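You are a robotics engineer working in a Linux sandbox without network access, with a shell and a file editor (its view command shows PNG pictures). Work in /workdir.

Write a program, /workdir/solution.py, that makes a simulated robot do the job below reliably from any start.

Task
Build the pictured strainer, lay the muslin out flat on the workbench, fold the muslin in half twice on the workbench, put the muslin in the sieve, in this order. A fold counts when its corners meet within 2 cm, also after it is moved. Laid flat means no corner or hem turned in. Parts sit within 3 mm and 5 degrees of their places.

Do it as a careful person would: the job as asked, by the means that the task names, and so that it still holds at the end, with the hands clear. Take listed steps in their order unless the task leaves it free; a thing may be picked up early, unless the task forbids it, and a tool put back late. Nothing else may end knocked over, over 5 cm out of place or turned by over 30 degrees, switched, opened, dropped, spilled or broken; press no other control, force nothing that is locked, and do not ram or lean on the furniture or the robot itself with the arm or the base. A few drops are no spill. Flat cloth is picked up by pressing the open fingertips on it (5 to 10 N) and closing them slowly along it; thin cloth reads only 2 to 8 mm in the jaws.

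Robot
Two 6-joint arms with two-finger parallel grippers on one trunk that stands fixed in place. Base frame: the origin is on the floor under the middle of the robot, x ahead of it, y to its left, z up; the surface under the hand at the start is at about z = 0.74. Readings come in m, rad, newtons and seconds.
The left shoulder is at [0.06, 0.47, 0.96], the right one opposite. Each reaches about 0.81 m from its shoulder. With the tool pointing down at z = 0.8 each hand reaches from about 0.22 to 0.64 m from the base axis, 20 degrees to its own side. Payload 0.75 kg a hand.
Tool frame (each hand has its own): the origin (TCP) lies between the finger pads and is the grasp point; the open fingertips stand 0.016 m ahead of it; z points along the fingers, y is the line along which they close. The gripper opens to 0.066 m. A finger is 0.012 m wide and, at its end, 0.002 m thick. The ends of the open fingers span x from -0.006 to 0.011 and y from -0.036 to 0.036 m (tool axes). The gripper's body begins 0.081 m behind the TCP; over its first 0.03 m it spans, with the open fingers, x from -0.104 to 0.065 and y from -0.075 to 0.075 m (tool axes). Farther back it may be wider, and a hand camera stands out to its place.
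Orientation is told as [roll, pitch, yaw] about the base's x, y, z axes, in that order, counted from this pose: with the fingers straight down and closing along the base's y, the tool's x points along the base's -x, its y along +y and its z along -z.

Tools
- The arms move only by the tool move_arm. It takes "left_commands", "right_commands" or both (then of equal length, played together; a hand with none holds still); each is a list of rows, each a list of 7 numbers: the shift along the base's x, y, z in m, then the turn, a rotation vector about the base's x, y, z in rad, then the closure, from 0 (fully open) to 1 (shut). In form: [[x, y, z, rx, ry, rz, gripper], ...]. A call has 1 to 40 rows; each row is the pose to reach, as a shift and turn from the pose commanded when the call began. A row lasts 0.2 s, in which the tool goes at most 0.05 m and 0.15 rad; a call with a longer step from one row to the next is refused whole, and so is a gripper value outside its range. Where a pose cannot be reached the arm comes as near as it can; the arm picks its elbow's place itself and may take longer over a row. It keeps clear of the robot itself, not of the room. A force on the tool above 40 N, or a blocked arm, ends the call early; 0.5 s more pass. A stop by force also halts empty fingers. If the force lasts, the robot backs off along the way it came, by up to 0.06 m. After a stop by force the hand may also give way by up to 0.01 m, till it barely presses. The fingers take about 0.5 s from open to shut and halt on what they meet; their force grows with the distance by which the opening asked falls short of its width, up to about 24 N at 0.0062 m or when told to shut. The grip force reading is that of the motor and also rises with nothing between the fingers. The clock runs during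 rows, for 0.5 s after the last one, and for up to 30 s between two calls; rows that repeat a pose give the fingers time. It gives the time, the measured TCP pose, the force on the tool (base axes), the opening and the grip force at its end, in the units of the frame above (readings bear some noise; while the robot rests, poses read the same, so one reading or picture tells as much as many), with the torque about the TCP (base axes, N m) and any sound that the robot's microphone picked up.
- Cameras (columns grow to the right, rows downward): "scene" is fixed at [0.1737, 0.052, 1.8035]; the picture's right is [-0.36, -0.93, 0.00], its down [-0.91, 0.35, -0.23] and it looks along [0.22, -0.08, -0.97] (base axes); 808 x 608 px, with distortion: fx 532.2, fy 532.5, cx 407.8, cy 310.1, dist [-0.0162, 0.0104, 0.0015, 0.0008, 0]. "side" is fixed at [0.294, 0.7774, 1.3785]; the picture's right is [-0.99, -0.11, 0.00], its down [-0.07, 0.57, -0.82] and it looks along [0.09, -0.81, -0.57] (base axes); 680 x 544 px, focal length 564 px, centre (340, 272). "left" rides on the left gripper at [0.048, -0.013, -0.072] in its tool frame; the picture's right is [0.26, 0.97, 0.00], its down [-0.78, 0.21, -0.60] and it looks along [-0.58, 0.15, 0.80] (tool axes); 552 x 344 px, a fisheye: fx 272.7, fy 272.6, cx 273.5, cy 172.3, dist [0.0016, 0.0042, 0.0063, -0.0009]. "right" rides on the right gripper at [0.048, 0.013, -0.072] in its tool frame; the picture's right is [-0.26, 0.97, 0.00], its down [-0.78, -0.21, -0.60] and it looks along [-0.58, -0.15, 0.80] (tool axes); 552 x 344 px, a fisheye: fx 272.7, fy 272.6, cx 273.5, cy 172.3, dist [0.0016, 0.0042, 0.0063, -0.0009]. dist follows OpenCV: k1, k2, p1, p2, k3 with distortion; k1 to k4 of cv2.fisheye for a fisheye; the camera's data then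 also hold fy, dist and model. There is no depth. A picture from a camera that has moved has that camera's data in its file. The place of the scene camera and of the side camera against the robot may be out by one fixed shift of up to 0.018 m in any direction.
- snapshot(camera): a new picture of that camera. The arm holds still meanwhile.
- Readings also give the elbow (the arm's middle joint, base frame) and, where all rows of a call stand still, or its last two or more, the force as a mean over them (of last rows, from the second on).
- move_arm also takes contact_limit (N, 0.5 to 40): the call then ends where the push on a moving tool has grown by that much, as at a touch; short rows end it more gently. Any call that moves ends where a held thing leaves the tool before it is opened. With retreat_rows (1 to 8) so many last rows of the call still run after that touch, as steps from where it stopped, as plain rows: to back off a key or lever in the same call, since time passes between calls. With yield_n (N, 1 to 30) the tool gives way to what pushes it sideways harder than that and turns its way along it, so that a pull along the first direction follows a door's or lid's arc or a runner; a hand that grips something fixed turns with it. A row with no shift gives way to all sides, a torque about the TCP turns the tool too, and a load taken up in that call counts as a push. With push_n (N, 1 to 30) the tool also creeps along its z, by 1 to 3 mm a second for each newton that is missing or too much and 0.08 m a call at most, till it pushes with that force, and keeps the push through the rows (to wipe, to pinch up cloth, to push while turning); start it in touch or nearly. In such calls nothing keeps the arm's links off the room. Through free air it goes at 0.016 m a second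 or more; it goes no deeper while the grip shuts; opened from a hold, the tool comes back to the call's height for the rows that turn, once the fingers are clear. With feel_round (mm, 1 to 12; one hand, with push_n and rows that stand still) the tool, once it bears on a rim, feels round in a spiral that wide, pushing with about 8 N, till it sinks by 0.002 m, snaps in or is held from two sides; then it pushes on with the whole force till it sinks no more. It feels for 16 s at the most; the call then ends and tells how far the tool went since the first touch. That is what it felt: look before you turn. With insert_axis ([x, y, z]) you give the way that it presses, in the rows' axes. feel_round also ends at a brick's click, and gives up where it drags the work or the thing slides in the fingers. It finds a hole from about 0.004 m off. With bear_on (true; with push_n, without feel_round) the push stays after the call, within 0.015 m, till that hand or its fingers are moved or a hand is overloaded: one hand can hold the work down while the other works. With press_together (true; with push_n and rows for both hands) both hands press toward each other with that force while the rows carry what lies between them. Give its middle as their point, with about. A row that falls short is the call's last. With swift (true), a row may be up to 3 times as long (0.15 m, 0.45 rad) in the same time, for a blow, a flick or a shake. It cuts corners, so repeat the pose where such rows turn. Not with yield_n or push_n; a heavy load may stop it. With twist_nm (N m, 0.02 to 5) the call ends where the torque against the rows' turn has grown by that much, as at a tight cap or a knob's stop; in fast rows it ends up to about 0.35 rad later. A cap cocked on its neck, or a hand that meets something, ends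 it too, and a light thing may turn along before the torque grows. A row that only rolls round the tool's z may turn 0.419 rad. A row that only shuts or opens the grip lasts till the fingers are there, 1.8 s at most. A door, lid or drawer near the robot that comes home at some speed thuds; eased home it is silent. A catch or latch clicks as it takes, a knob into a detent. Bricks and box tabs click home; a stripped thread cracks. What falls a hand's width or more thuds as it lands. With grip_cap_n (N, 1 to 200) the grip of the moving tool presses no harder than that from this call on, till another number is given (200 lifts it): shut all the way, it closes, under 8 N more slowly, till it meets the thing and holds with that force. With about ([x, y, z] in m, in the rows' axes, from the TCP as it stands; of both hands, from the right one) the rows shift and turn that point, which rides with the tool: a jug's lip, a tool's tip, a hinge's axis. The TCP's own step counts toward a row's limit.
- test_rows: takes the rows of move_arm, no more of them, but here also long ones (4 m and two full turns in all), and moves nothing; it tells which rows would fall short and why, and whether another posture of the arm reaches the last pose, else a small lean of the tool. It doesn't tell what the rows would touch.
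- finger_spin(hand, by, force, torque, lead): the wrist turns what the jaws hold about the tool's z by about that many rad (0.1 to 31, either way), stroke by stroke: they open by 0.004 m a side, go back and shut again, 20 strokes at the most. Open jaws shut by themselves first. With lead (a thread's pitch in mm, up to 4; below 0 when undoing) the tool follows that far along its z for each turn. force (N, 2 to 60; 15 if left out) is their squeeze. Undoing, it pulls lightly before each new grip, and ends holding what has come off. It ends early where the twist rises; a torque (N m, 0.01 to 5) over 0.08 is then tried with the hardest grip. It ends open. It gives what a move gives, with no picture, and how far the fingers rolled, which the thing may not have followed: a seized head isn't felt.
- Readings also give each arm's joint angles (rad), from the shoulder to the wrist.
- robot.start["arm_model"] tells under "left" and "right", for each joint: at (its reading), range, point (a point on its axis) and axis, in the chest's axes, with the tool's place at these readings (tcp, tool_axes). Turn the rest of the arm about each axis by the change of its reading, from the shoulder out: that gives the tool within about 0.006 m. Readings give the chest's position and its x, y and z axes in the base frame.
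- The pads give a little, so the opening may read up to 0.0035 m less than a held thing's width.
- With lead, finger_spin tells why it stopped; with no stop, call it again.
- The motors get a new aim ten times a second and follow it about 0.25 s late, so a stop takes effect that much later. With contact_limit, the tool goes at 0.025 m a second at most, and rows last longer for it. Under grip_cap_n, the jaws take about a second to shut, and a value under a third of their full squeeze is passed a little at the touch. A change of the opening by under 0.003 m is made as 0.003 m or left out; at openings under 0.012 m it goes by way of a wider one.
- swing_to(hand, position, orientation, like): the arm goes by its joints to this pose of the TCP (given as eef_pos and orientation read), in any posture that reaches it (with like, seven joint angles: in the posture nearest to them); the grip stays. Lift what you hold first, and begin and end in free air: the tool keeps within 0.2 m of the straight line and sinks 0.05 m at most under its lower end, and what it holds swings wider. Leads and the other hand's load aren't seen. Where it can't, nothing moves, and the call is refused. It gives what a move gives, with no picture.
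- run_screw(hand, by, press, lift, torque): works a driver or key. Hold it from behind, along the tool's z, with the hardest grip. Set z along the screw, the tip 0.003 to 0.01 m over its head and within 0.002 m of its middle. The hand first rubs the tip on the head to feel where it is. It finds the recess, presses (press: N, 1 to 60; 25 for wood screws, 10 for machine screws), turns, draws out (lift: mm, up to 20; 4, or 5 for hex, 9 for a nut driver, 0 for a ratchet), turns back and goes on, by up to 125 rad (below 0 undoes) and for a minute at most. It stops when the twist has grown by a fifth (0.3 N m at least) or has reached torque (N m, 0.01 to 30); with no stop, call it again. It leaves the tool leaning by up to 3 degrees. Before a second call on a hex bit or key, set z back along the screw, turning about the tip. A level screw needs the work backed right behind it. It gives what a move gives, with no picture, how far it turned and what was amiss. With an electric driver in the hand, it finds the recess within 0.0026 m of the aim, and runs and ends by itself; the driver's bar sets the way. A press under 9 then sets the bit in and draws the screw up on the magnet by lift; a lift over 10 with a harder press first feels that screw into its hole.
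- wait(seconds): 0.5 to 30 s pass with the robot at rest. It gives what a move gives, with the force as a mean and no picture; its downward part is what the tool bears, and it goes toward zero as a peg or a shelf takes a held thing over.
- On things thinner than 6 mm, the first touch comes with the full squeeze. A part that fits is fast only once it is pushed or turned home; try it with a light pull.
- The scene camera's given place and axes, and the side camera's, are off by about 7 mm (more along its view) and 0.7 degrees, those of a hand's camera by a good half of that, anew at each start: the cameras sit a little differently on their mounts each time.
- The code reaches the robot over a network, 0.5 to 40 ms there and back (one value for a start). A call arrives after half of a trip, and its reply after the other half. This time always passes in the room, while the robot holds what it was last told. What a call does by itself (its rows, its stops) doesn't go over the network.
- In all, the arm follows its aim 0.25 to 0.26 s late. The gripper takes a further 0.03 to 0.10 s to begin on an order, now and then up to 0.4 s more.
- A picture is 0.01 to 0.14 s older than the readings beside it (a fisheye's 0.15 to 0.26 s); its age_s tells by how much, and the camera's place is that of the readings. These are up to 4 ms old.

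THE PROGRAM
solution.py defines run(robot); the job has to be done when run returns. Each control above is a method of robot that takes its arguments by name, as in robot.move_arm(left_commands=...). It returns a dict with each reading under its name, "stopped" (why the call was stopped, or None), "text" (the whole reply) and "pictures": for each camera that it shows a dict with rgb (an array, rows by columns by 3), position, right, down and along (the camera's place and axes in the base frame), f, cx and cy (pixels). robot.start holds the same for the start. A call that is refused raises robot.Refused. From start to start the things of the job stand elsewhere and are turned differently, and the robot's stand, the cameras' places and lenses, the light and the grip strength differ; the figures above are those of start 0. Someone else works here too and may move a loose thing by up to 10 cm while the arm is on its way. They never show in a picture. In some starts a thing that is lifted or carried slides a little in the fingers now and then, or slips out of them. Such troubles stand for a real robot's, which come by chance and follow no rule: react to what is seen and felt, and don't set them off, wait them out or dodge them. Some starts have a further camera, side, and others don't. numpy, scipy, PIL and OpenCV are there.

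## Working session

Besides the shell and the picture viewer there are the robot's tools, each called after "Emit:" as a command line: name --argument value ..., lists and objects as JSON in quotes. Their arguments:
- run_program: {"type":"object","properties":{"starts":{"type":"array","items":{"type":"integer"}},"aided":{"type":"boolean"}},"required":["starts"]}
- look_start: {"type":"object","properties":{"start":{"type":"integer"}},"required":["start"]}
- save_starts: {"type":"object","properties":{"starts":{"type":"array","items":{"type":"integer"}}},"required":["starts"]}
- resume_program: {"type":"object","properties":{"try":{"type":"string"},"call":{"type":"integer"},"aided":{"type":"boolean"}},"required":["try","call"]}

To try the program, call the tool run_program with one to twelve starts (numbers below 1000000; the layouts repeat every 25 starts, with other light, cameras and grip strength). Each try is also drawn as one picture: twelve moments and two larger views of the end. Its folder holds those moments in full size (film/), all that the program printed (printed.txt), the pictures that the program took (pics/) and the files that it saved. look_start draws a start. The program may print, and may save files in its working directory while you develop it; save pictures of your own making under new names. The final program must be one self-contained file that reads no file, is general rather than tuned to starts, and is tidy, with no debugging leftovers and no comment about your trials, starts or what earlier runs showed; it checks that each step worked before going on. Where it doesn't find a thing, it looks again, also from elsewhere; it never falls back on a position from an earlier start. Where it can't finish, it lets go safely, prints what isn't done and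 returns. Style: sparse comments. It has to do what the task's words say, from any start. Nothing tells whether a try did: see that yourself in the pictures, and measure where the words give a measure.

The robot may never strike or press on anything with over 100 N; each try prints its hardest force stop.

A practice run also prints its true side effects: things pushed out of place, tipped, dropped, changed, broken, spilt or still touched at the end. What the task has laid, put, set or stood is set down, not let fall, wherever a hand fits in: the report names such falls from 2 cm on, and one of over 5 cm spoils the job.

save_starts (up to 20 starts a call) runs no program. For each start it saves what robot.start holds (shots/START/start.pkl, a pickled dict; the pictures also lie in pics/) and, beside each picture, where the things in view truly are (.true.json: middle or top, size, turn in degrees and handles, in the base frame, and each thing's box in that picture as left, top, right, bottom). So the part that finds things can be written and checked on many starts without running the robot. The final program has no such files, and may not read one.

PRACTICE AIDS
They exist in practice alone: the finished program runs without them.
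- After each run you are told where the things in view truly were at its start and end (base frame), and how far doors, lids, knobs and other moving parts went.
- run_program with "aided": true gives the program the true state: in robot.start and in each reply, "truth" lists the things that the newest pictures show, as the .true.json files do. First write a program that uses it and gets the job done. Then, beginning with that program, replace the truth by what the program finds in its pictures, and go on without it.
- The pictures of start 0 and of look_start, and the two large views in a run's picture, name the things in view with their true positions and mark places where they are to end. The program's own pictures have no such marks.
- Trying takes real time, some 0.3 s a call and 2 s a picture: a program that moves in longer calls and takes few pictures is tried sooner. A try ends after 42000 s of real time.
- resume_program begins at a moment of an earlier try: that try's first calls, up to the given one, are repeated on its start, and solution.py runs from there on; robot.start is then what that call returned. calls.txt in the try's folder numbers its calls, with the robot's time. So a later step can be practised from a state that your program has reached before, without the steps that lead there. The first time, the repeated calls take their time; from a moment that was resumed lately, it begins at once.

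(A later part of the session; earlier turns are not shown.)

```bash
cd /workdir && cat src/reach.py src/cloth.py src/job.py
```

```text
# The hand as boxes in the tool's frame: fingers, knuckles, rail, both camera mounts and wrist.
HAND_BOXES = np.array([[[-0.011, -0.024, -0.025], [0.011, 0.024, -0.005]], [[-0.022, -0.05, -0.081], [0.022, 0.05, -0.03]],
                       [[-0.037, -0.075, -0.115], [0.037, 0.075, -0.081]], [[0.0, -0.028, -0.1], [0.066, 0.028, -0.06]],
                       [[-0.108, -0.03, -0.14], [0.0, 0.03, -0.078]], [[-0.04, -0.045, -0.24], [0.04, 0.045, -0.115]]])
HAND_CORNERS = np.array([[box[i, 0], box[j, 1], box[k, 2]] for box in HAND_BOXES for i in (0, 1) for j in (0, 1) for k in (0, 1)])


def tilted(yaw, tilt):
    """Orientations with the fingers turned by yaw about the vertical and then swung out by the level vector tilt."""
    yaw, tilt = np.atleast_1d(yaw), np.atleast_2d(tilt)
    return rot(at(tilt[:, ::-1] * [1, -1], 0.0)) @ rot(yaw[:, None] * UP) @ DOWN


def yaw_and_tilt(T):
    tilt = unit(T[:2, 2]) * np.arccos(np.clip(-T[2, 2], -1, 1))
    return heading(DOWN @ tilted(0.0, tilt)[0].T @ -T[:3, 0]), tilt


def tip_of(T):
    return apply(T, [0, 0, TIP])


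def rocked(T, e, angle):
    """T turned about its fingertips so that the finger on the side of e goes down."""
    R = rot(angle * np.cross(UP, e)) @ T[:3, :3]
    return frame(R, tip_of(T) - TIP * R[:, 2])


def span_at(height):
    """How far out from the shoulder the wrist gets at a height above it."""
    steep = HIGH[1] + KINK - 0.02
    drop = UPPER * np.cos(steep) - height
    hanging = UPPER * np.sin(steep) + np.sqrt(np.maximum(FORE ** 2 - drop ** 2, 0))
    return np.where(drop > 0.04, hanging, np.sqrt(np.maximum(0.596 ** 2 - height ** 2, 0)))


def gap_to(T, points):
    local = apply(inv(T), points[norm(points - T[:3, 3]) < 0.3])[:, None]
    beyond = np.maximum(HAND_BOXES[:, 0] - local, local - HAND_BOXES[:, 1])
    return (norm(np.maximum(beyond, 0)) + np.minimum(beyond.max(-1), 0)).min(initial=1.0)


def clearance(T, points):
    """How far a hand stays from the bench, from the robot's own stand and from some points."""
    x, _, z = apply(T, HAND_CORNERS[8:]).T
    return min(gap_to(T, points), z.min() - BENCH + 0.004, np.maximum(x - 0.172, z - 0.89).min())


def forearms_gap(arms, poses):
    lines = [np.linspace(*arm.chain(arm.ik(T))[0][1:], 9) for arm, T in zip(arms, poses)]
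    return min(gap_to(poses[0], lines[1]) - 0.04, gap_to(poses[1], lines[0]) - 0.04, norm(lines[0][:, None] - lines[1]).min() - 0.08)


def hand_gaps(first, second):
    """For all pairs of two hands' poses, the widest gap that a plane between them leaves."""
    line = second[0, :3, 3] - first[0, :3, 3]
    if norm(line[:2]) > 0.4:
        return np.ones((len(first), len(second)))
    turn, rise = (a.ravel() for a in np.meshgrid(heading(line) + np.arange(-0.9, 1, 0.3), np.arange(-0.9, 1, 0.225)))
    normals = at((toward(turn) * np.cos(rise)).T, np.sin(rise))
    a, b = (np.float32((HAND_CORNERS @ T[:, :3, :3].transpose(0, 2, 1) + T[:, None, :3, 3]) @ normals.T) for T in (first, second))
    return (b.min(1)[None] - a.max(1)[:, None]).max(-1)


class Wish:
    """A place for the fingertips with the yaw and tilt that would suit best.

    With level the closing line stays level; work gives the poses that the hand will take there, which must be free too."""

    def __init__(self, tip, yaw, tilt, level=False, last=None, turns=(-1.2, 1.2), flip=False, work=lambda T: [T]):
        self.tip, self.yaw, self.tilt = tip, yaw, np.asarray(tilt, float)
        self.level, self.last, self.turns, self.flip, self.work = level, last, turns, flip, work


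class Hands:
    """Leads the fingertips along paths, turning and leaning the hands as reach and obstacles demand."""

    def __init__(self, rig, obstacles):
        self.rig, self.obstacles = rig, obstacles

    def options(self, arm, wish):
        """Poses for a wish with their costs and shortfalls, the cheapest first."""
        bearing, tilt = arm.bearing(wish.tip), wish.tilt
        yaw = np.clip(wish.yaw, bearing - 2.75, bearing + 2.75)
        step = 0.1 if wish.level else 0.2
        yaws = yaw + step * np.arange(round(wish.turns[0] / step), round(wish.turns[1] / step) + 1)
        yaws = np.r_[yaws, [bearing] * int(yaws[0] < bearing < yaws[-1]), *[yaws + a for a in (-np.pi, np.pi) if wish.flip]]
        yaws = yaws[np.abs(yaws - bearing) < 2.8]
        if wish.level:
            yaws, leans = (g.ravel() for g in np.meshgrid(yaws, np.arange(-0.95, 0.96, 0.05)))
            tilts = toward(yaws).T * leans[:, None]
        else:
            tilts = [lean * toward(bearing + np.arange(-1.2, 1.21, 0.2)).T for lean in np.arange(0.1, 1.7, 0.1)]
            tilts += [tilt + r * toward(np.arange(8) * np.pi / 4).T for r in (0.1, 0.25)]
            tilts = np.vstack([tilt, [0, 0], *tilts] + ([wish.last[1]] if wish.last else []))
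            yaws, tilts = np.repeat(yaws, len(tilts)), np.tile(tilts, (len(yaws), 1))
        R = tilted(yaws, tilts)
        pads = wish.tip - TIP * R[:, :, 2] + 0.005 * np.abs(R[:, 2, :1]) * UP
        wrist = pads - R @ (PAD + [0, 0, HAND]) - arm.shoulder
        short = np.maximum(norm(wrist[:, :2]) - np.minimum(span_at(wrist[:, 2] - 0.035 * wish.level), span_at(wrist[:, 2]) - 0.012 * wish.level), 0)
        pads -= short[:, None] * at(unit(wrist[:, :2]), 0.0)
        cost = np.abs(wrap(yaws - yaw, np.pi)) + 0.6 * (np.abs(yaws - yaw) > np.pi / 2) + norm(tilts - tilt) + 100 * short + arm.awkward(R, pads)
        if wish.last:
            cost += 0.5 * np.abs(yaws - wish.last[0]) + 0.7 * norm(tilts - wish.last[1])
        best = np.argsort(cost)[:400]
        poses = np.tile(np.eye(4), (len(best), 1, 1))
        poses[:, :3, :3], poses[:, :3, 3] = R[best], pads[best]
        return cost[best], poses, short[best]

    def stances(self, wishes, strict=False):
        """Poses for one or both hands that keep clear of things and of each other."""
        arms = self.rig.arms
        costs, poses, shorts = zip(*(self.options(arm, wishes[arm]) if arm in wishes else (np.zeros(1), arm.pose[None], np.zeros(1)) for arm in arms))
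        gaps = hand_gaps(*poses)
        total, rooms = costs[0][:, None] + costs[1] + 200 * np.maximum(0.014 - gaps, 0), {}
        while True:
            pair = np.unravel_index(np.argmin(total), total.shape)
            chosen = [poses[0][pair[0]], poses[1][pair[1]]]
            if not np.isfinite(total[pair]):
                raise Failure('a place is out of reach')
            fresh = [k for k, arm in enumerate(arms) if arm in wishes and (arm, pair[k]) not in rooms]
            for k in fresh:
                work = wishes[arms[k]].work(chosen[k])
                room = rooms[arms[k], pair[k]] = min(min(clearance(T, self.obstacles), float(arms[k].reaches(T))) for T in work)
                cost = 40 * max(0.012 - room, 0) + 300 * max(0.004 - room, 0) + 2 * (room <= 0) if arms[k].reaches(chosen[k]) else np.inf
                (total.T if k else total)[pair[k]] += cost
            if not fresh:
                if pair in rooms or len(rooms) > 900:
                    break
                rooms[pair] = forearms_gap(arms, chosen)
                total[pair] += 200 * max(0.012 - rooms[pair], 0)
        self.cost = total[pair]
        self.why = gaps[pair], [(shorts[k][pair[k]], rooms.get((arm, pair[k]))) for k, arm in enumerate(arms)]
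        if strict and (gaps[pair] < 0.007 or any(shorts[k][pair[k]] > 0.003 or rooms.get((arm, pair[k]), 1) < 0.001 for k, arm in enumerate(arms))):
            raise Failure('a place is out of reach')
        return {arm: T for arm, T in zip(arms, chosen) if arm in wishes}

    def route(self, routes):
        """Each route lists places for the fingertips and ends in a pose; gives poses in which the hands turn evenly on the way."""
        places = {arm: np.array([arm.tip, *way, tip_of(T)]) for arm, (way, T) in routes.items()}
        marks = np.r_[0, np.cumsum(np.max([norm(np.diff(p, axis=0)) for p in places.values()], 0) + 1e-6)]
        times = np.concatenate([[0]] + [np.linspace(a, b, int(np.ceil((b - a) / 0.04)) + 1)[1:] for a, b in zip(marks, marks[1:])])
        steps = [{arm: arm.pose for arm in routes}] + [{arm: T for arm, (_, T) in routes.items()}] * (len(times) - 1)

        def attitude(arm, T):
            yaw, tilt = yaw_and_tilt(T)
            return np.r_[arm.bearing(T[:3, 3]) + wrap(yaw - arm.bearing(T[:3, 3])), tilt]

        def swept(A, B):
            return [between(A, B, t) for t in (0, 0.35, 0.7)]

        def wish(arm, i, neighbour, careful):
            first, final, last = (attitude(arm, steps[k][arm]) for k in (0, -1, neighbour))
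            now = first + np.clip(1.4 * times[i] / marks[-1] - 0.15, 0, 1) * (final - first)
            now += 0.6 * careful * (last - now)
            return Wish(np.array([np.interp(times[i], marks, c) for c in places[arm].T]), now[0], now[1:], last=(last[0], last[1:]),
                        work=lambda T: swept(T, steps[neighbour][arm]) if careful else [T])

        inner = range(1, len(times) - 1)
        for i in inner:
            steps[i] = self.stances({arm: wish(arm, i, i - 1, False) for arm in routes})
        for side in (1, -1):
            for i in inner[::-side]:
                tight = {arm: min(clearance(T, self.obstacles) for T in swept(steps[i][arm], steps[i + side][arm])) < 0.002 for arm in routes}
                if any(tight.values()):
                    steps[i] = self.stances({arm: wish(arm, i, i + side, tight[arm]) for arm in routes})
        return {arm: [step[arm] for step in steps[1:]] for arm in routes}

    def travel(self, routes, step=0.04, **options):
        return self.rig.move(self.route(routes), step, **options)


SIDE = 0.272


def cross(a, b):
    return a[..., 0] * b[..., 1] - a[..., 1] * b[..., 0]


def turned(v, a):
    return v @ spin(2, a)[:2, :2].T


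def creamy(view):
    """How much each pixel looks like the muslin rather than the bench, the wood or the robot."""
    a, b, light = tints(view).transpose(2, 0, 1)
    return ramp(a, 0.04, 0.18) * ramp(a - 0.5 * b, 0.44, 0.36) * ramp(light - 3 * b, -1.1, -0.7)


def green(view):
    return ramp(tints(view)[..., 0], 0.13, 0.07)


def largest(mask):
    labels, n = ndimage.label(cv2.morphologyEx(mask.astype(np.uint8), cv2.MORPH_OPEN, np.ones((3, 3), np.uint8)))
    return ndimage.binary_fill_holes(labels == 1 + np.argmax(np.bincount(labels.ravel())[1:])) if n else None


class Corner:
    """A point of a silhouette, the direction into the cloth, the outline's turn there, and the slant at which to pinch it."""

    def __init__(self, p, inward, turn=np.pi / 2, slant=0.0):
        self.p, self.inward, self.turn, self.slant = p, inward, turn, slant

    def slanted(self, slant):
        return Corner(self.p, self.inward, self.turn, slant)


class Patch:
    """The muslin's silhouette, as an anticlockwise line of points a millimetre apart; free marks those beside bare bench."""

    def __init__(self, plan, mask, bare):
        self.plan, self.mask, self.bare, self.area = plan, np.float32(mask), np.float32(bare * ~mask), mask.sum() * plan.step ** 2
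        self.middle = plan.world(np.argwhere(mask).mean(0)[::-1])
        rim = max(cv2.findContours(mask.astype(np.uint8), cv2.RETR_EXTERNAL, cv2.CHAIN_APPROX_NONE)[0], key=len)[:, 0]
        rim = ndimage.gaussian_filter1d(plan.world(rim), 1.5, axis=0, mode='wrap')
        rim = rim if cross(rim, np.roll(rim, -1, 0)).sum() > 0 else rim[::-1]
        rim = np.vstack([rim, rim[:1]])
        run = np.r_[0, np.cumsum(norm(np.diff(rim, axis=0)))]
        self.rim = np.stack([np.interp(np.arange(0, run[-1], 0.001), run, rim[:, k]) for k in (0, 1)], -1)
        self.along = unit(np.roll(self.rim, -4, 0) - np.roll(self.rim, 4, 0))
        outside = self.rim + 0.005 * self.along[:, ::-1] * [1, -1]
        self.free = sample(self.bare, plan.cell(outside)[None], cv2.BORDER_CONSTANT)[0] > 0.5

    def corners(self, n=15, least=0.5):
        back, ahead = np.roll(self.rim, n, 0) - self.rim, np.roll(self.rim, -n, 0) - self.rim
        turn = np.arctan2(cross(-back, ahead), np.sum(-back * ahead, -1))
        peaks = np.flatnonzero((turn == ndimage.maximum_filter1d(turn, 2 * n - 5, mode='wrap')) & (turn > least))
        return [Corner(self.rim[i], unit(unit(back[i]) + unit(ahead[i])), turn[i]) for i in peaks]

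    def edge(self, a, b, reach, trim=0.15):
        """The points of the outline that run along the middle of a line."""
        way = unit(b - a)
        share = (self.rim - a) @ way / norm(b - a)
        return self.rim[self.free & (np.abs(share - 0.5) < 0.5 - trim) & (np.abs(cross(way, self.rim - a)) < reach) & (self.along @ way > 0.8)]

    def quad(self, first):
        """Where the four sides would meet if they ran on straight, anticlockwise from the corner that lies furthest one way."""
        box = cv2.boxPoints(cv2.minAreaRect(np.float32(self.rim * 1000))).astype(float) / 1000
        box = box if cross(box[1] - box[0], box[2] - box[1]) > 0 else box[::-1]
        box, lines = np.roll(box, -np.argmax(box @ first), 0), []
        for a, b in zip(box, np.roll(box, -1, 0)):
            points = self.edge(a, b, 0.05)
            fit = cv2.fitLine(np.float32((points if len(points) > 30 else np.array([a, b])) * 1000), cv2.DIST_L1, 0, 0.01, 0.01).ravel()
            lines.append((fit[2:].astype(float) / 1000, fit[:2].astype(float)))
        return np.array([p + d * cross(q - p, e) / cross(d, e) for (p, d), (q, e) in zip(lines, lines[-1:] + lines[:-1])])

    def square(self, first):
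        """The square that the cloth would fill if it lay flat, anticlockwise from the corner that lies furthest one way."""
        rim, out = self.rim[::3], self.along[::3, ::-1] * [1, -1]

        def place(axis):
            s = rim @ axis
            ends = s.min() + SIDE / 2, s.max() - SIDE / 2
            middles = np.arange(min(ends) - 0.02, max(ends) + 0.02, 0.002)
            beyond = np.abs(s - middles[:, None]) - SIDE / 2
            score = np.sum((np.abs(out @ axis) > 0.97) * (1 - 0.2 * out @ first) * np.exp(-(beyond / 0.004) ** 2) - (beyond > 0.007), 1)
            return score.max(), middles[np.argmax(score)] * axis

        angles = np.radians(np.arange(180))
        scores, middles = zip(*map(place, toward(angles).T))
        k = np.argmax(np.add(scores[:90], scores[90:]))
        middle, axes = middles[k] + middles[k + 90], SIDE / 2 * toward(angles[[k, k + 90]]).T

        def shape(x):
            return np.array([[1 + x[3], x[5] + x[2]], [x[5] - x[2], 1 + x[4]]]) @ axes

        def beyond(x):
            return (np.abs((rim - middle - x[:2]) @ inv(shape(x))).max(1) - 1) * SIDE / 2

        x, _ = solve(beyond, np.zeros(6), [0.01, 0.01, 0.05, 0.01, 0.01, 0.006], np.full(len(rim), 8e3), 0.005)
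        box = middle + x[:2] + np.array([[1, 1], [-1, 1], [-1, -1], [1, -1]]) @ shape(x)
        return np.roll(box, -np.argmax(box @ first), 0)

    def align(self, box, reach, turn=1e-4, sides=(0, 1, 2, 3)):
        """A box moved so that some of its sides lie on the outline."""
        rows, misses, middle = [np.zeros(3)], [0.0], box.mean(0)
        for k in sides:
            points, normal = self.edge(box[k], box[k - 3], reach, 0.07), turned(unit(box[k - 3] - box[k]), np.pi / 2)
            rows += [[*normal, cross(p - middle, normal)] for p in points]
            misses += list((points - box[k]) @ normal)
        x, rows = np.zeros(3), np.array(rows)
        for scale in (reach, 0.005):
            x, _ = solve(lambda x: rows @ x - misses, x, [reach / 2, reach / 2, turn], np.full(len(rows), 2e4), scale)
        return middle + x[:2] + turned(box - middle, x[2])

    def flaws(self, box, reach=SIDE / 2):
        """For each corner of a box, the side of a square as large as what the cloth lacks or has too much near it."""
        cells = np.stack(np.meshgrid(*[np.arange(-0.02, reach, 0.001)] * 2), -1)
        depth, out = cells.min(-1), []
        for k, p in enumerate(box):
            sides = box[[k - 1, k - 3]] - p
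            filled, bare = (sample(layer, self.plan.cell(p + cells @ unit(sides))) for layer in (self.mask, self.bare))
            wrong = bare * (depth > 0.003 + 0.02 * cells.max(-1)) + filled * (depth < -0.005)
            out.append(0.001 * np.sqrt(np.sum(wrong * np.all(cells < norm(sides) / 2, -1))))
        return np.array(out)

    def tip(self, p, inward):
        """The outermost point of the outline along a line through p."""
        return Corner(self.rim[np.argmin((self.rim - p) @ inward + 0.7 * np.abs(cross(inward, self.rim - p)))], inward)

    def tips(self, quad):
        return [self.tip(p, unit(unit(quad[k - 1] - p) + unit(quad[k - 3] - p))) for k, p in enumerate(quad)]

    def confirm(self, corner):
        """A corner from another picture, as this one has it if it shows it well."""
        seen = self.tip(corner.p, corner.inward)
        around = np.argmin(norm(self.rim - seen.p)) + np.arange(-5, 6)
        close = norm(seen.p - corner.p) < (0.012 if corner.turn == np.pi / 2 else 0.006)
        return Corner(seen.p, corner.inward, corner.turn, corner.slant) if close and self.free[around % len(self.free)].mean() > 0.7 else corner


class Job:
    def __init__(self, robot):
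        self.rig = Rig(robot)
        self.left, self.right = self.rig.arms
        self.stand = self.board = None

    def rest(self, arm):
        return frame(rotz(arm.side * 0.2) @ DOWN, [0.22, arm.side * 0.55, 1.1])

    def park(self, *arms):
        arms = [arm for arm in arms or self.rig.arms if apart(arm.pose, self.rest(arm))[0] > 0.03 or not arm.synced]
        paths = {arm: [shifted(arm.pose, max(1.0 - arm.p[2], 0) * UP), self.rest(arm)] for arm in arms if arm.synced or arm.p[2] < 0.97}
        if paths:
            self.rig.move(paths, step=0.048)
        for arm in arms:
            if not arm.synced:
                self.rig.swing(arm, self.rest(arm))

    def calibrate(self):
        for _ in range(3):
            self.park()
            self.rig.scene_pose = None
            scene = self.rig.look()
            stand, seen = find_stand(scene)
            if seen < 0.45:
                continue
            survey = Survey(self.rig, scene, stand)
            for arm in self.rig.arms:
                good = survey.calibrate(arm)
                self.park(arm)
                if not good:
                    break
            else:
                self.stand, self.board = survey.part(0, survey.x), survey.part(1, survey.x)
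                self.survey = survey
                return
        raise Failure('the drip stand was not found')

    def relocate(self):
        """Parks the hands and follows the stand and the board if they have been moved."""
        self.park()
        view = self.rig.look()
        near = locate(view, STAND_EDGES, flat(self.stand), BOARD, 0.009, 0.06)
        stand, seen = near if near[1] > 0.55 else max(near, find_stand(view), key=lambda fit: fit[1])
        if seen > 0.4 and norm(apply(stand, STAND_EDGES.points) - apply(self.stand, STAND_EDGES.points)).max() > 0.003:
            self.stand = stand
        board, sure = locate(view, BOARD_EDGES, flat(self.board), BOARD, 0.009, 0.06)
        if sure < 0.5:
            board, sure = locate(view, BOARD_EDGES, flat(self.stand @ BOARD_FROM_STAND), BOARD, 0.03, 0.15)
        trace_build('relocate', seen, sure, (stand - self.stand)[:2, 3] * 1000, (board - self.board)[:2, 3] * 1000)
        if sure > 0.5 and apart(board, self.board)[0] > 0.003:
            self.board = board
```

```bash
cd /workdir && cat src/base.py src/dev.py src/exp24.py; cat mk.sh last.sh cl.sh bl.sh
```

```text
import copy
import re

import cv2
import numpy as np
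from scipy import ndimage, optimize
from scipy.spatial.transform import Rotation

BENCH = 0.74
TIP = 0.016
GAPE = 0.066
UP = np.array([0.0, 0.0, 1.0])
DOWN = np.diag([-1.0, 1.0, -1.0])


class Failure(Exception):
    pass


def unit(v):
    v = np.asarray(v, float)
    return v / np.maximum(np.linalg.norm(v, axis=-1, keepdims=True), 1e-12)


def norm(v):
    return np.linalg.norm(v, axis=-1)


def rot(v):
    return Rotation.from_rotvec(v).as_matrix()


def rotvec(R):
    return Rotation.from_matrix(R).as_rotvec()


def rotz(a):
    return rot([0.0, 0.0, a])


def wrap(a, period=2 * np.pi):
    return (a + period / 2) % period - period / 2


def heading(v):
    return np.arctan2(v[1], v[0])


def toward(a):
    return np.array([np.cos(a), np.sin(a)])


def at(xy, z):
    xy = np.asarray(xy, float)
    return np.concatenate([xy[..., :2], np.broadcast_to(z, xy.shape[:-1])[..., None]], -1)


def frame(R, p):
    T = np.eye(4)
    T[:3, :3], T[:3, 3] = R, p
    return T


def apply(T, points):
    return np.asarray(points, float) @ T[:3, :3].T + T[:3, 3]


inv = np.linalg.inv


class View:
    """A picture with its lens and its camera's pose."""

    def __init__(self, data):
        self.rgb = np.ascontiguousarray(data['rgb'])
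        self.h, self.w = self.rgb.shape[:2]
        axes = np.array([data['right'], data['down'], data['along']], float).T
        self.pose = frame(Rotation.from_matrix(axes).as_matrix(), data['position'])
        self.f = np.array([data['f'], data.get('fy', data['f'])], float)
        self.c = np.array([data['cx'], data['cy']], float)
        self.fisheye = data.get('model') == 'fisheye'
        self.dist = np.asarray(data.get('dist', np.zeros(5)), float)

    @property
    def eye(self):
        return self.pose[:3, 3]

    def _bend(self, xy):
        k1, k2, p1, p2, k3 = self.dist
        x, y = xy[..., 0], xy[..., 1]
        r2 = np.minimum(x * x + y * y, 2.0)
        g = 1 + r2 * (k1 + r2 * (k2 + r2 * k3))
        return np.stack([x * g + 2 * p1 * x * y + p2 * (r2 + 2 * x * x),
                         y * g + p1 * (r2 + 2 * y * y) + 2 * p2 * x * y], -1)

    def _gain(self, angle):
        a, k = angle * angle, self.dist
        return 1 + a * (k[0] + a * (k[1] + a * (k[2] + a * k[3])))

    def lens(self, q):
        if self.fisheye:
            r = np.maximum(np.hypot(q[..., 0], q[..., 1]), 1e-9)
            angle = np.minimum(np.arctan2(r, q[..., 2]), 1.6)
            xy = q[..., :2] * (angle * self._gain(angle) / r)[..., None]
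        else:
            xy = self._bend(q[..., :2] / np.maximum(q[..., 2:], 1e-3))
        return xy * self.f + self.c

    def project(self, points):
        return self.lens((np.asarray(points, float) - self.eye) @ self.pose[:3, :3])

    def rays(self, pixels):
        seen = (np.asarray(pixels, float) - self.c) / self.f
        if self.fisheye:
            r = np.maximum(norm(seen), 1e-9)
            angle = r
            for _ in range(6):
                angle = r / self._gain(angle)
            q = np.concatenate([seen * (np.sin(angle) / r)[..., None], np.cos(angle)[..., None]], -1)
        else:
            xy = seen
            for _ in range(6):
                xy = xy + seen - self._bend(xy)
            q = unit(at(xy, 1.0))
        return q @ self.pose[:3, :3].T

    def ground(self, pixels, z):
        d = self.rays(pixels)
        return self.eye + d * ((z - self.eye[2]) / np.minimum(d[..., 2], -1e-3))[..., None]

    def inside(self, pixels, margin=2):
        u, v = pixels[..., 0], pixels[..., 1]
        return (u > margin) & (v > margin) & (u < self.w - 1 - margin) & (v < self.h - 1 - margin)


def sample(image, pixels, border=cv2.BORDER_REPLICATE):
    """Bilinear values of an image at a 2-d array of pixels."""
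    pixels = np.asarray(pixels, np.float32)
    return cv2.remap(image, pixels, None, cv2.INTER_LINEAR, borderMode=border)


class Plan:
    """A raster over a level plane; rows run along -x and columns along -y."""

    def __init__(self, low, high, step):
        self.high, self.step = np.asarray(high, float), step
        self.shape = tuple(np.round((self.high - low) / step).astype(int))

    def world(self, cells):
        return self.high - np.asarray(cells, float)[..., ::-1] * self.step

    def cell(self, xy):
        return ((self.high - np.asarray(xy, float)[..., :2]) / self.step)[..., ::-1]

    def grid(self):
        return self.world(np.stack(np.meshgrid(np.arange(self.shape[1]), np.arange(self.shape[0])), -1))

    def draw(self, view, z, image=None):
        image = view.rgb if image is None else image
        return sample(image, view.project(at(self.grid(), z)), cv2.BORDER_CONSTANT)


import pickle, os
np.set_printoptions(linewidth=200, suppress=True, precision=4)
LOG=[]
KNOWN={}
def print(*a):
    with open('log.txt','a') as f: f.write(' '.join(str(x) for x in a)+'\n')
def note_truth(T):
    legs=[t for t in T if t['name']=='bamboo leg']
    if legs: KNOWN['legs']=legs
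    KNOWN.update({t['name']:t for t in T[::-1]})
_look=Rig.look
def look(self,arm=None,tag=''):
    name=arm.name if arm else 'scene'
    r=self.robot.snapshot(camera=name);T=r.get('truth') or []
    if not KNOWN: note_truth(self.robot.start.get('truth') or [])
    note_truth(T)
    view=View(r['pictures'][name])
    if arm: view.pose=arm.pose@arm.mount
    elif self.scene_pose is not None: view.pose=self.scene_pose
    import sys
    tag=tag or sys._getframe(1).f_code.co_name
    LOG.append(1);view.number=len(LOG);view.truth=T
    state={a.name:dict(pose=a.pose,q=a.q,errors=a.errors,mount=a.mount,width=a.width) for a in self.arms}
    pickle.dump((name,tag,dict(r['pictures'][name],pose=view.pose,state=state,calls=CALLS[0]),T),open('snap%03d.pkl'%len(LOG),'wb'))
    return view
Rig.look=look
def side(rig,tag=''):
    try: r=rig.robot.snapshot(camera='side')
    except rig.robot.Refused: return
    LOG.append(1);pickle.dump(('side',tag,r['pictures']['side'],r.get('truth') or []),open('snap%03d.pkl'%len(LOG),'wb'))
CALLS=[0]
_take=Rig.take
def take(self,reply):
    self.clock=reply['clock']
    import re,sys
    where=[]
    fr=sys._getframe(1)
    while fr: where.append(fr.f_code.co_name);fr=fr.f_back
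    where='<'.join(w for w in where if w not in('send','play','move','go','travel','run','<module>'))[:28]
    if reply['stopped']: print('   STOP',round(reply['clock'],1),where,reply['stopped'][8:52])
    for m in re.findall(r'(\w+) hand out of reach[^(]*\(([^)]*)',reply['text']): print('   SHORT',round(reply['clock'],1),where,m[0],m[1][:30])
    return _take(self,reply)
Rig.take=take
def save_state(job,name='state.pkl'):
    pickle.dump(dict(arms={a.name:(a.errors,a.mount,a.nominal) for a in job.rig.arms},scene=job.rig.scene_pose,stand=job.stand,board=job.board,known=KNOWN),open(name,'wb'))
def load_state(job,name):
    d=pickle.load(open(name,'rb'))
    for a in job.rig.arms: a.errors,a.mount,a.nominal=d['arms'][a.name]
    job.rig.scene_pose,job.stand,job.board=d['scene'],d['stand'],d['board'];KNOWN.update(d['known'])
def true_stand():
    s=KNOWN['drip stand'];return level([*s['centre'][:2],np.radians(s['yaw']+90)],BOARD)
def dev_leg(b,view,corner):
    if 'legs' not in KNOWN: return ''
    S=true_stand();want=np.array([corner[0]*.0875,corner[1]*.0875,SOCKET_FLOOR+LEG/2])
    d,t=min(((apply(inv(S),t['centre'])-want,t['tilt']) for t in KNOWN['legs']),key=lambda x:norm(x[0]))
    return 'TRUE',(d*1000).round(1),t
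def dev_sieve(b,view):
    t=[t for t in view.truth if t['name']=='sieve' and 'centre' in t]
    if not t: return ''
    t=t[0];S=true_stand()
    return 'TRUE',(apply(inv(S),t['centre'])*1000).round(1),t['tilt'],wrap(t['yaw']-KNOWN['drip stand']['yaw'],90),t['foot_top_z']

def start_no():
    import re
    return int(re.search(r'start(\d+)',os.getcwd())[1])
def quick(job):
    name=f'/workdir/states/{start_no()}.pkl'
    if os.path.exists(name): load_state(job,name);job.park()
    else: job.calibrate();save_state(job)
def mus():
    m=KNOWN['muslin'];return np.array(m['own_corners']),m.get('lies_open')
def true_corners(f):
    G=f.job.stand@inv(true_stand());c=apply(G,mus()[0]);c[:,2]=mus()[0][:,2];return c
def try_build(job):
    job.calibrate();save_state(job)
    b=Builder(job)
    try: b.legs();b.sieve()
    except Failure as e:
        print('FAIL',e);job.rig.jaws({a:0.06 for a in job.rig.arms});job.park()
    save_state(job,'built.pkl')
    print('end',job.rig.clock)
def mm(x): return np.round(np.asarray(x)*1000).astype(int)

import itertools
DEV=dict(away=0,tries=22,aside=0.064,track=[(.05,.048),(.1,.042),(.14,.032)],jut=.032,bite=.02,edge=0,on=0)
def ordered(f,box):
    c=true_corners(f);ways=[np.roll(c[::d],k,0) for d in (1,-1) for k in range(4)]
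    return min(ways,key=lambda x:np.sum(np.minimum(norm(x[:,:2]-box),.15)))
def dev_pinch(f,grasps,how):
    for arm in grasps: f.rig.look(arm,'pinched')
    c=true_corners(f);name=[n+str(w.index(how)) for n,w in (('H',AT_HEM),('T',TOP_LAYER),('B',BOTH_LAYERS)) if how in w][0]
    print('  pinch',name,*[f'{a.name[0]}{a.width*1000:.1f} t{np.sort(mm(norm(c-a.tip)))[0]} s{np.degrees(f.grips[a].skew):.0f}' for a,(T,e) in grasps.items()],'#',len(LOG))
def dev_hang(f):
    f.rig.look(None,'hang');c=true_corners(f);out=[]
    for a in f.rig.arms:
        i=np.argmin(norm(c-a.tip));b=min([(i+1)%4,(i-1)%4],key=lambda m:c[m,2]);out.append(norm(c[b]-a.tip))
    print('  hang',mm(out),'f',*[round(float(np.dot(a.force[:2],f.leftward))) for a in f.rig.arms])
def dev_state(f,patch,box,flaws):
    if patch.area<.5*SIDE**2: return print('state',round(f.rig.clock),mus()[1],'#',len(LOG))
    c=ordered(f,box);d=norm(c[:,:2]-box-.004*unit(box.mean(0)-box))
    print('state',round(f.rig.clock),mus()[1],*[f'{mm(x)}/{mm(y)}z{mm(p[2]-BENCH)}' for x,y,p in zip(flaws,d,c)],'at',mm(f.local(box[0])-f.local(f.home)),'#',len(LOG))
def dev_half(f,hem,flaws):
    c=true_corners(f);low=c[np.argsort(c[:,2])[:2]];low=low[np.argsort(-low[:,1])];o=f.local(f.home)
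    print('  half',mm(flaws),'seen',mm(f.local(hem[:2])-o).ravel(),'off',mm(f.local(low[:,:2])-f.local(hem[:2])).ravel(),'#',len(LOG))
    DEV['low']=[int(np.argmin(norm(c-p))) for p in low]
def dev_tips(f,tag):
    f.rig.look(None,tag);c=true_corners(f);a,b=DEV.get('low',(0,1));d=(b-a)%4;c=c[[a,(a-d)%4,(b+d)%4,b]];loc=f.local(c[:,:2])
    if tag.endswith('1'): print(tag.upper(),round(f.rig.clock),'L',mm(loc[1]-loc[0]),'R',mm(loc[2]-loc[3]),'z',mm(c[:,2]-BENCH),'#',len(LOG))
    else: print(tag.upper(),round(f.rig.clock),mm(loc[0]-f.local(f.home if tag!='end' else f.job.stand[:2,3])),*mm(loc[1:]-loc[0]),'z',mm(c[:,2]-BENCH),'gap',mm(norm(loc[:,None]-loc).max()),mm(norm(c[:,None]-c).max()),'#',len(LOG))
def trace_build(*a):
    with open('build.txt','a') as f: f.write(' '.join(str(x) for x in a)+'\n')
DEV_ASIDE=[0,0,0,0]
def resumed(robot,run='031'):
    old=pickle.load(open(f'/workdir/shots/{start_no()%25}/start.pkl','rb'))
    robot.start['pictures']=old['pictures']
    for k in old: robot.start.setdefault(k,old[k])
    job=Job(robot);load_state(job,f'/workdir/runs/{run}_start{start_no()}/built.pkl')
    f=Folder(job);job.rig.clock=0
    f.follow_strainer();f.home=f.choose_home();f.withdraw()
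    return f
def measure(f,xy):
    arm=f.right;T=f.hands.stances({arm:f.wish(arm,xy,0.0)})[arm];f.visit({arm:shifted(T,0.03*UP)},grip=0.9);f.rig.go(arm,shifted(T,0.008*UP),step=0.015);z=[]
    for n in (5,15):
        f.rig.play({arm:[T]*3},forces={arm:[-0.7*n*UP,-n*UP,-n*UP]},dogged=True);z.append(round((arm.tip[2]-BENCH)*1000,1))
    f.rig.go(arm,shifted(T,0.03*UP),step=0.015,gain=0);return [float(x) for x in z]

def dev_held(f):
    f.rig.look(None,'held');c=true_corners(f);a,b=DEV['low'];d=(b-a)%4;c=f.local(c[[a,(a-d)%4,(b+d)%4,b],:2]);t=[f.local(x.tip[:2]) for x in f.rig.arms]
    print('  held L',mm(t[0]-c[0]),mm(c[1]-c[0]),'R',mm(t[1]-c[3]),mm(c[2]-c[3]))

def run(robot):
    job=Job(robot);rig=job.rig
    job.calibrate();save_state(job)
    b=Builder(job);DEV['away']=0.13*(start_no()%3==1)
    try: b.legs();b.sieve()
    except Failure as e:
        print('FAIL',e);return
    save_state(job,'built.pkl');print('built',round(rig.clock))
    f=Folder(job);print('home',mm(f.local(f.home)));DEV['on']=start_no()%2;DEV['wipe']=start_no()//2%2
    try:
        f.make_room();f.withdraw()
        for k in range(3):
            try:
                hem=f.first_fold(*f.flatten());axes=unit(hem[[1,3]]-hem[0])
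                ends={arm:Corner(hem[i],unit(axes[1]+arm.side*axes[0]),slant=arm.side*np.pi/4) for i,arm in enumerate(rig.arms)}
                if f.can_pinch(ends): f.inspect(ends)
                f.withdraw();dev_tips(f,'fold1')
                box=f.see('strip',0.005).quad(f.leftward-f.ahead);f.iron(box);dev_tips(f,'iron1')
                f.second_fold(f.see('strip',0.005));f.withdraw();dev_tips(f,'fold2')
                f.scoop(f.jut(f.see('packet',0.006)));f.carry();f.withdraw();dev_tips(f,'end');trace_build('  end', dev_sieve(None, rig.look()), [dev_leg(None, None, c)[1:] for c in CORNERS])
                return
            except Slip:
                print('SLIP');f.put_down()
                if rig.clock>750: return
    except Exception as e:
        import traceback;print('FAIL',repr(e),[(x.name,x.lineno) for x in traceback.extract_tb(e.__traceback__)])
#!/bin/bash
cd /workdir; cat src/base.py src/edges.py src/arm.py src/reach.py src/parts.py src/calib.py $(ls src/cloth.py 2>/dev/null) src/job.py $(ls src/build.py src/fold.py 2>/dev/null) "$@" > solution.py; python3 -m py_compile solution.py
#!/bin/bash
d=$(ls -dt /workdir/runs/* | head -1); echo $d $(date +%H:%M); cut -c1-170 $d/log.txt | sed -E 's/ +/ /g'
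#!/bin/bash
r=$1; shift
for s in "$@"; do echo "== $s"; grep -vE "STOP|SHORT" /workdir/runs/${r}_start$s/log.txt | sed -E 's/np.int64//g; s/ +/ /g; s/\[ /[/g; s/ (l|r) w([0-9.]+) h[0-9]+//g; s/tip\[([0-9]+) [0-9]+\]/t\1/g; s/\[True, True\]//; s/ drag//; s/ # /#/; s/^ //' | tr '\n' ';' | sed 's/;state/\nS/g'; echo; done
#!/bin/bash
for d in /workdir/runs/$1_*; do echo -n "${d##*start}:"; sed 's/[][]/ /g' $d/build.txt | awk '/^corner/{printf " |%s%s ",substr($4,1,1),$5} /hover/{printf "h"} /probe/{printf "P%.0f",$4} /felt/{printf "f%.0f",$4} /caged/{printf "c%.0f",$3} /^  seen/{printf "s%.2f ",$2} /down/{printf "d%.0f",$4} /planted/{printf " ok%.1f",$2} /^sieve/{printf " |S"} /^relocate/{printf " R"} /watch/{printf "w"} / end/{s=$0;gsub(/array|TRUE|[(),\047]/,"",s);gsub(/ +/," ",s);printf "\n   %s",s}'; echo; grep -h "FAIL\|STOP" $d/log.txt | head -3; done
```

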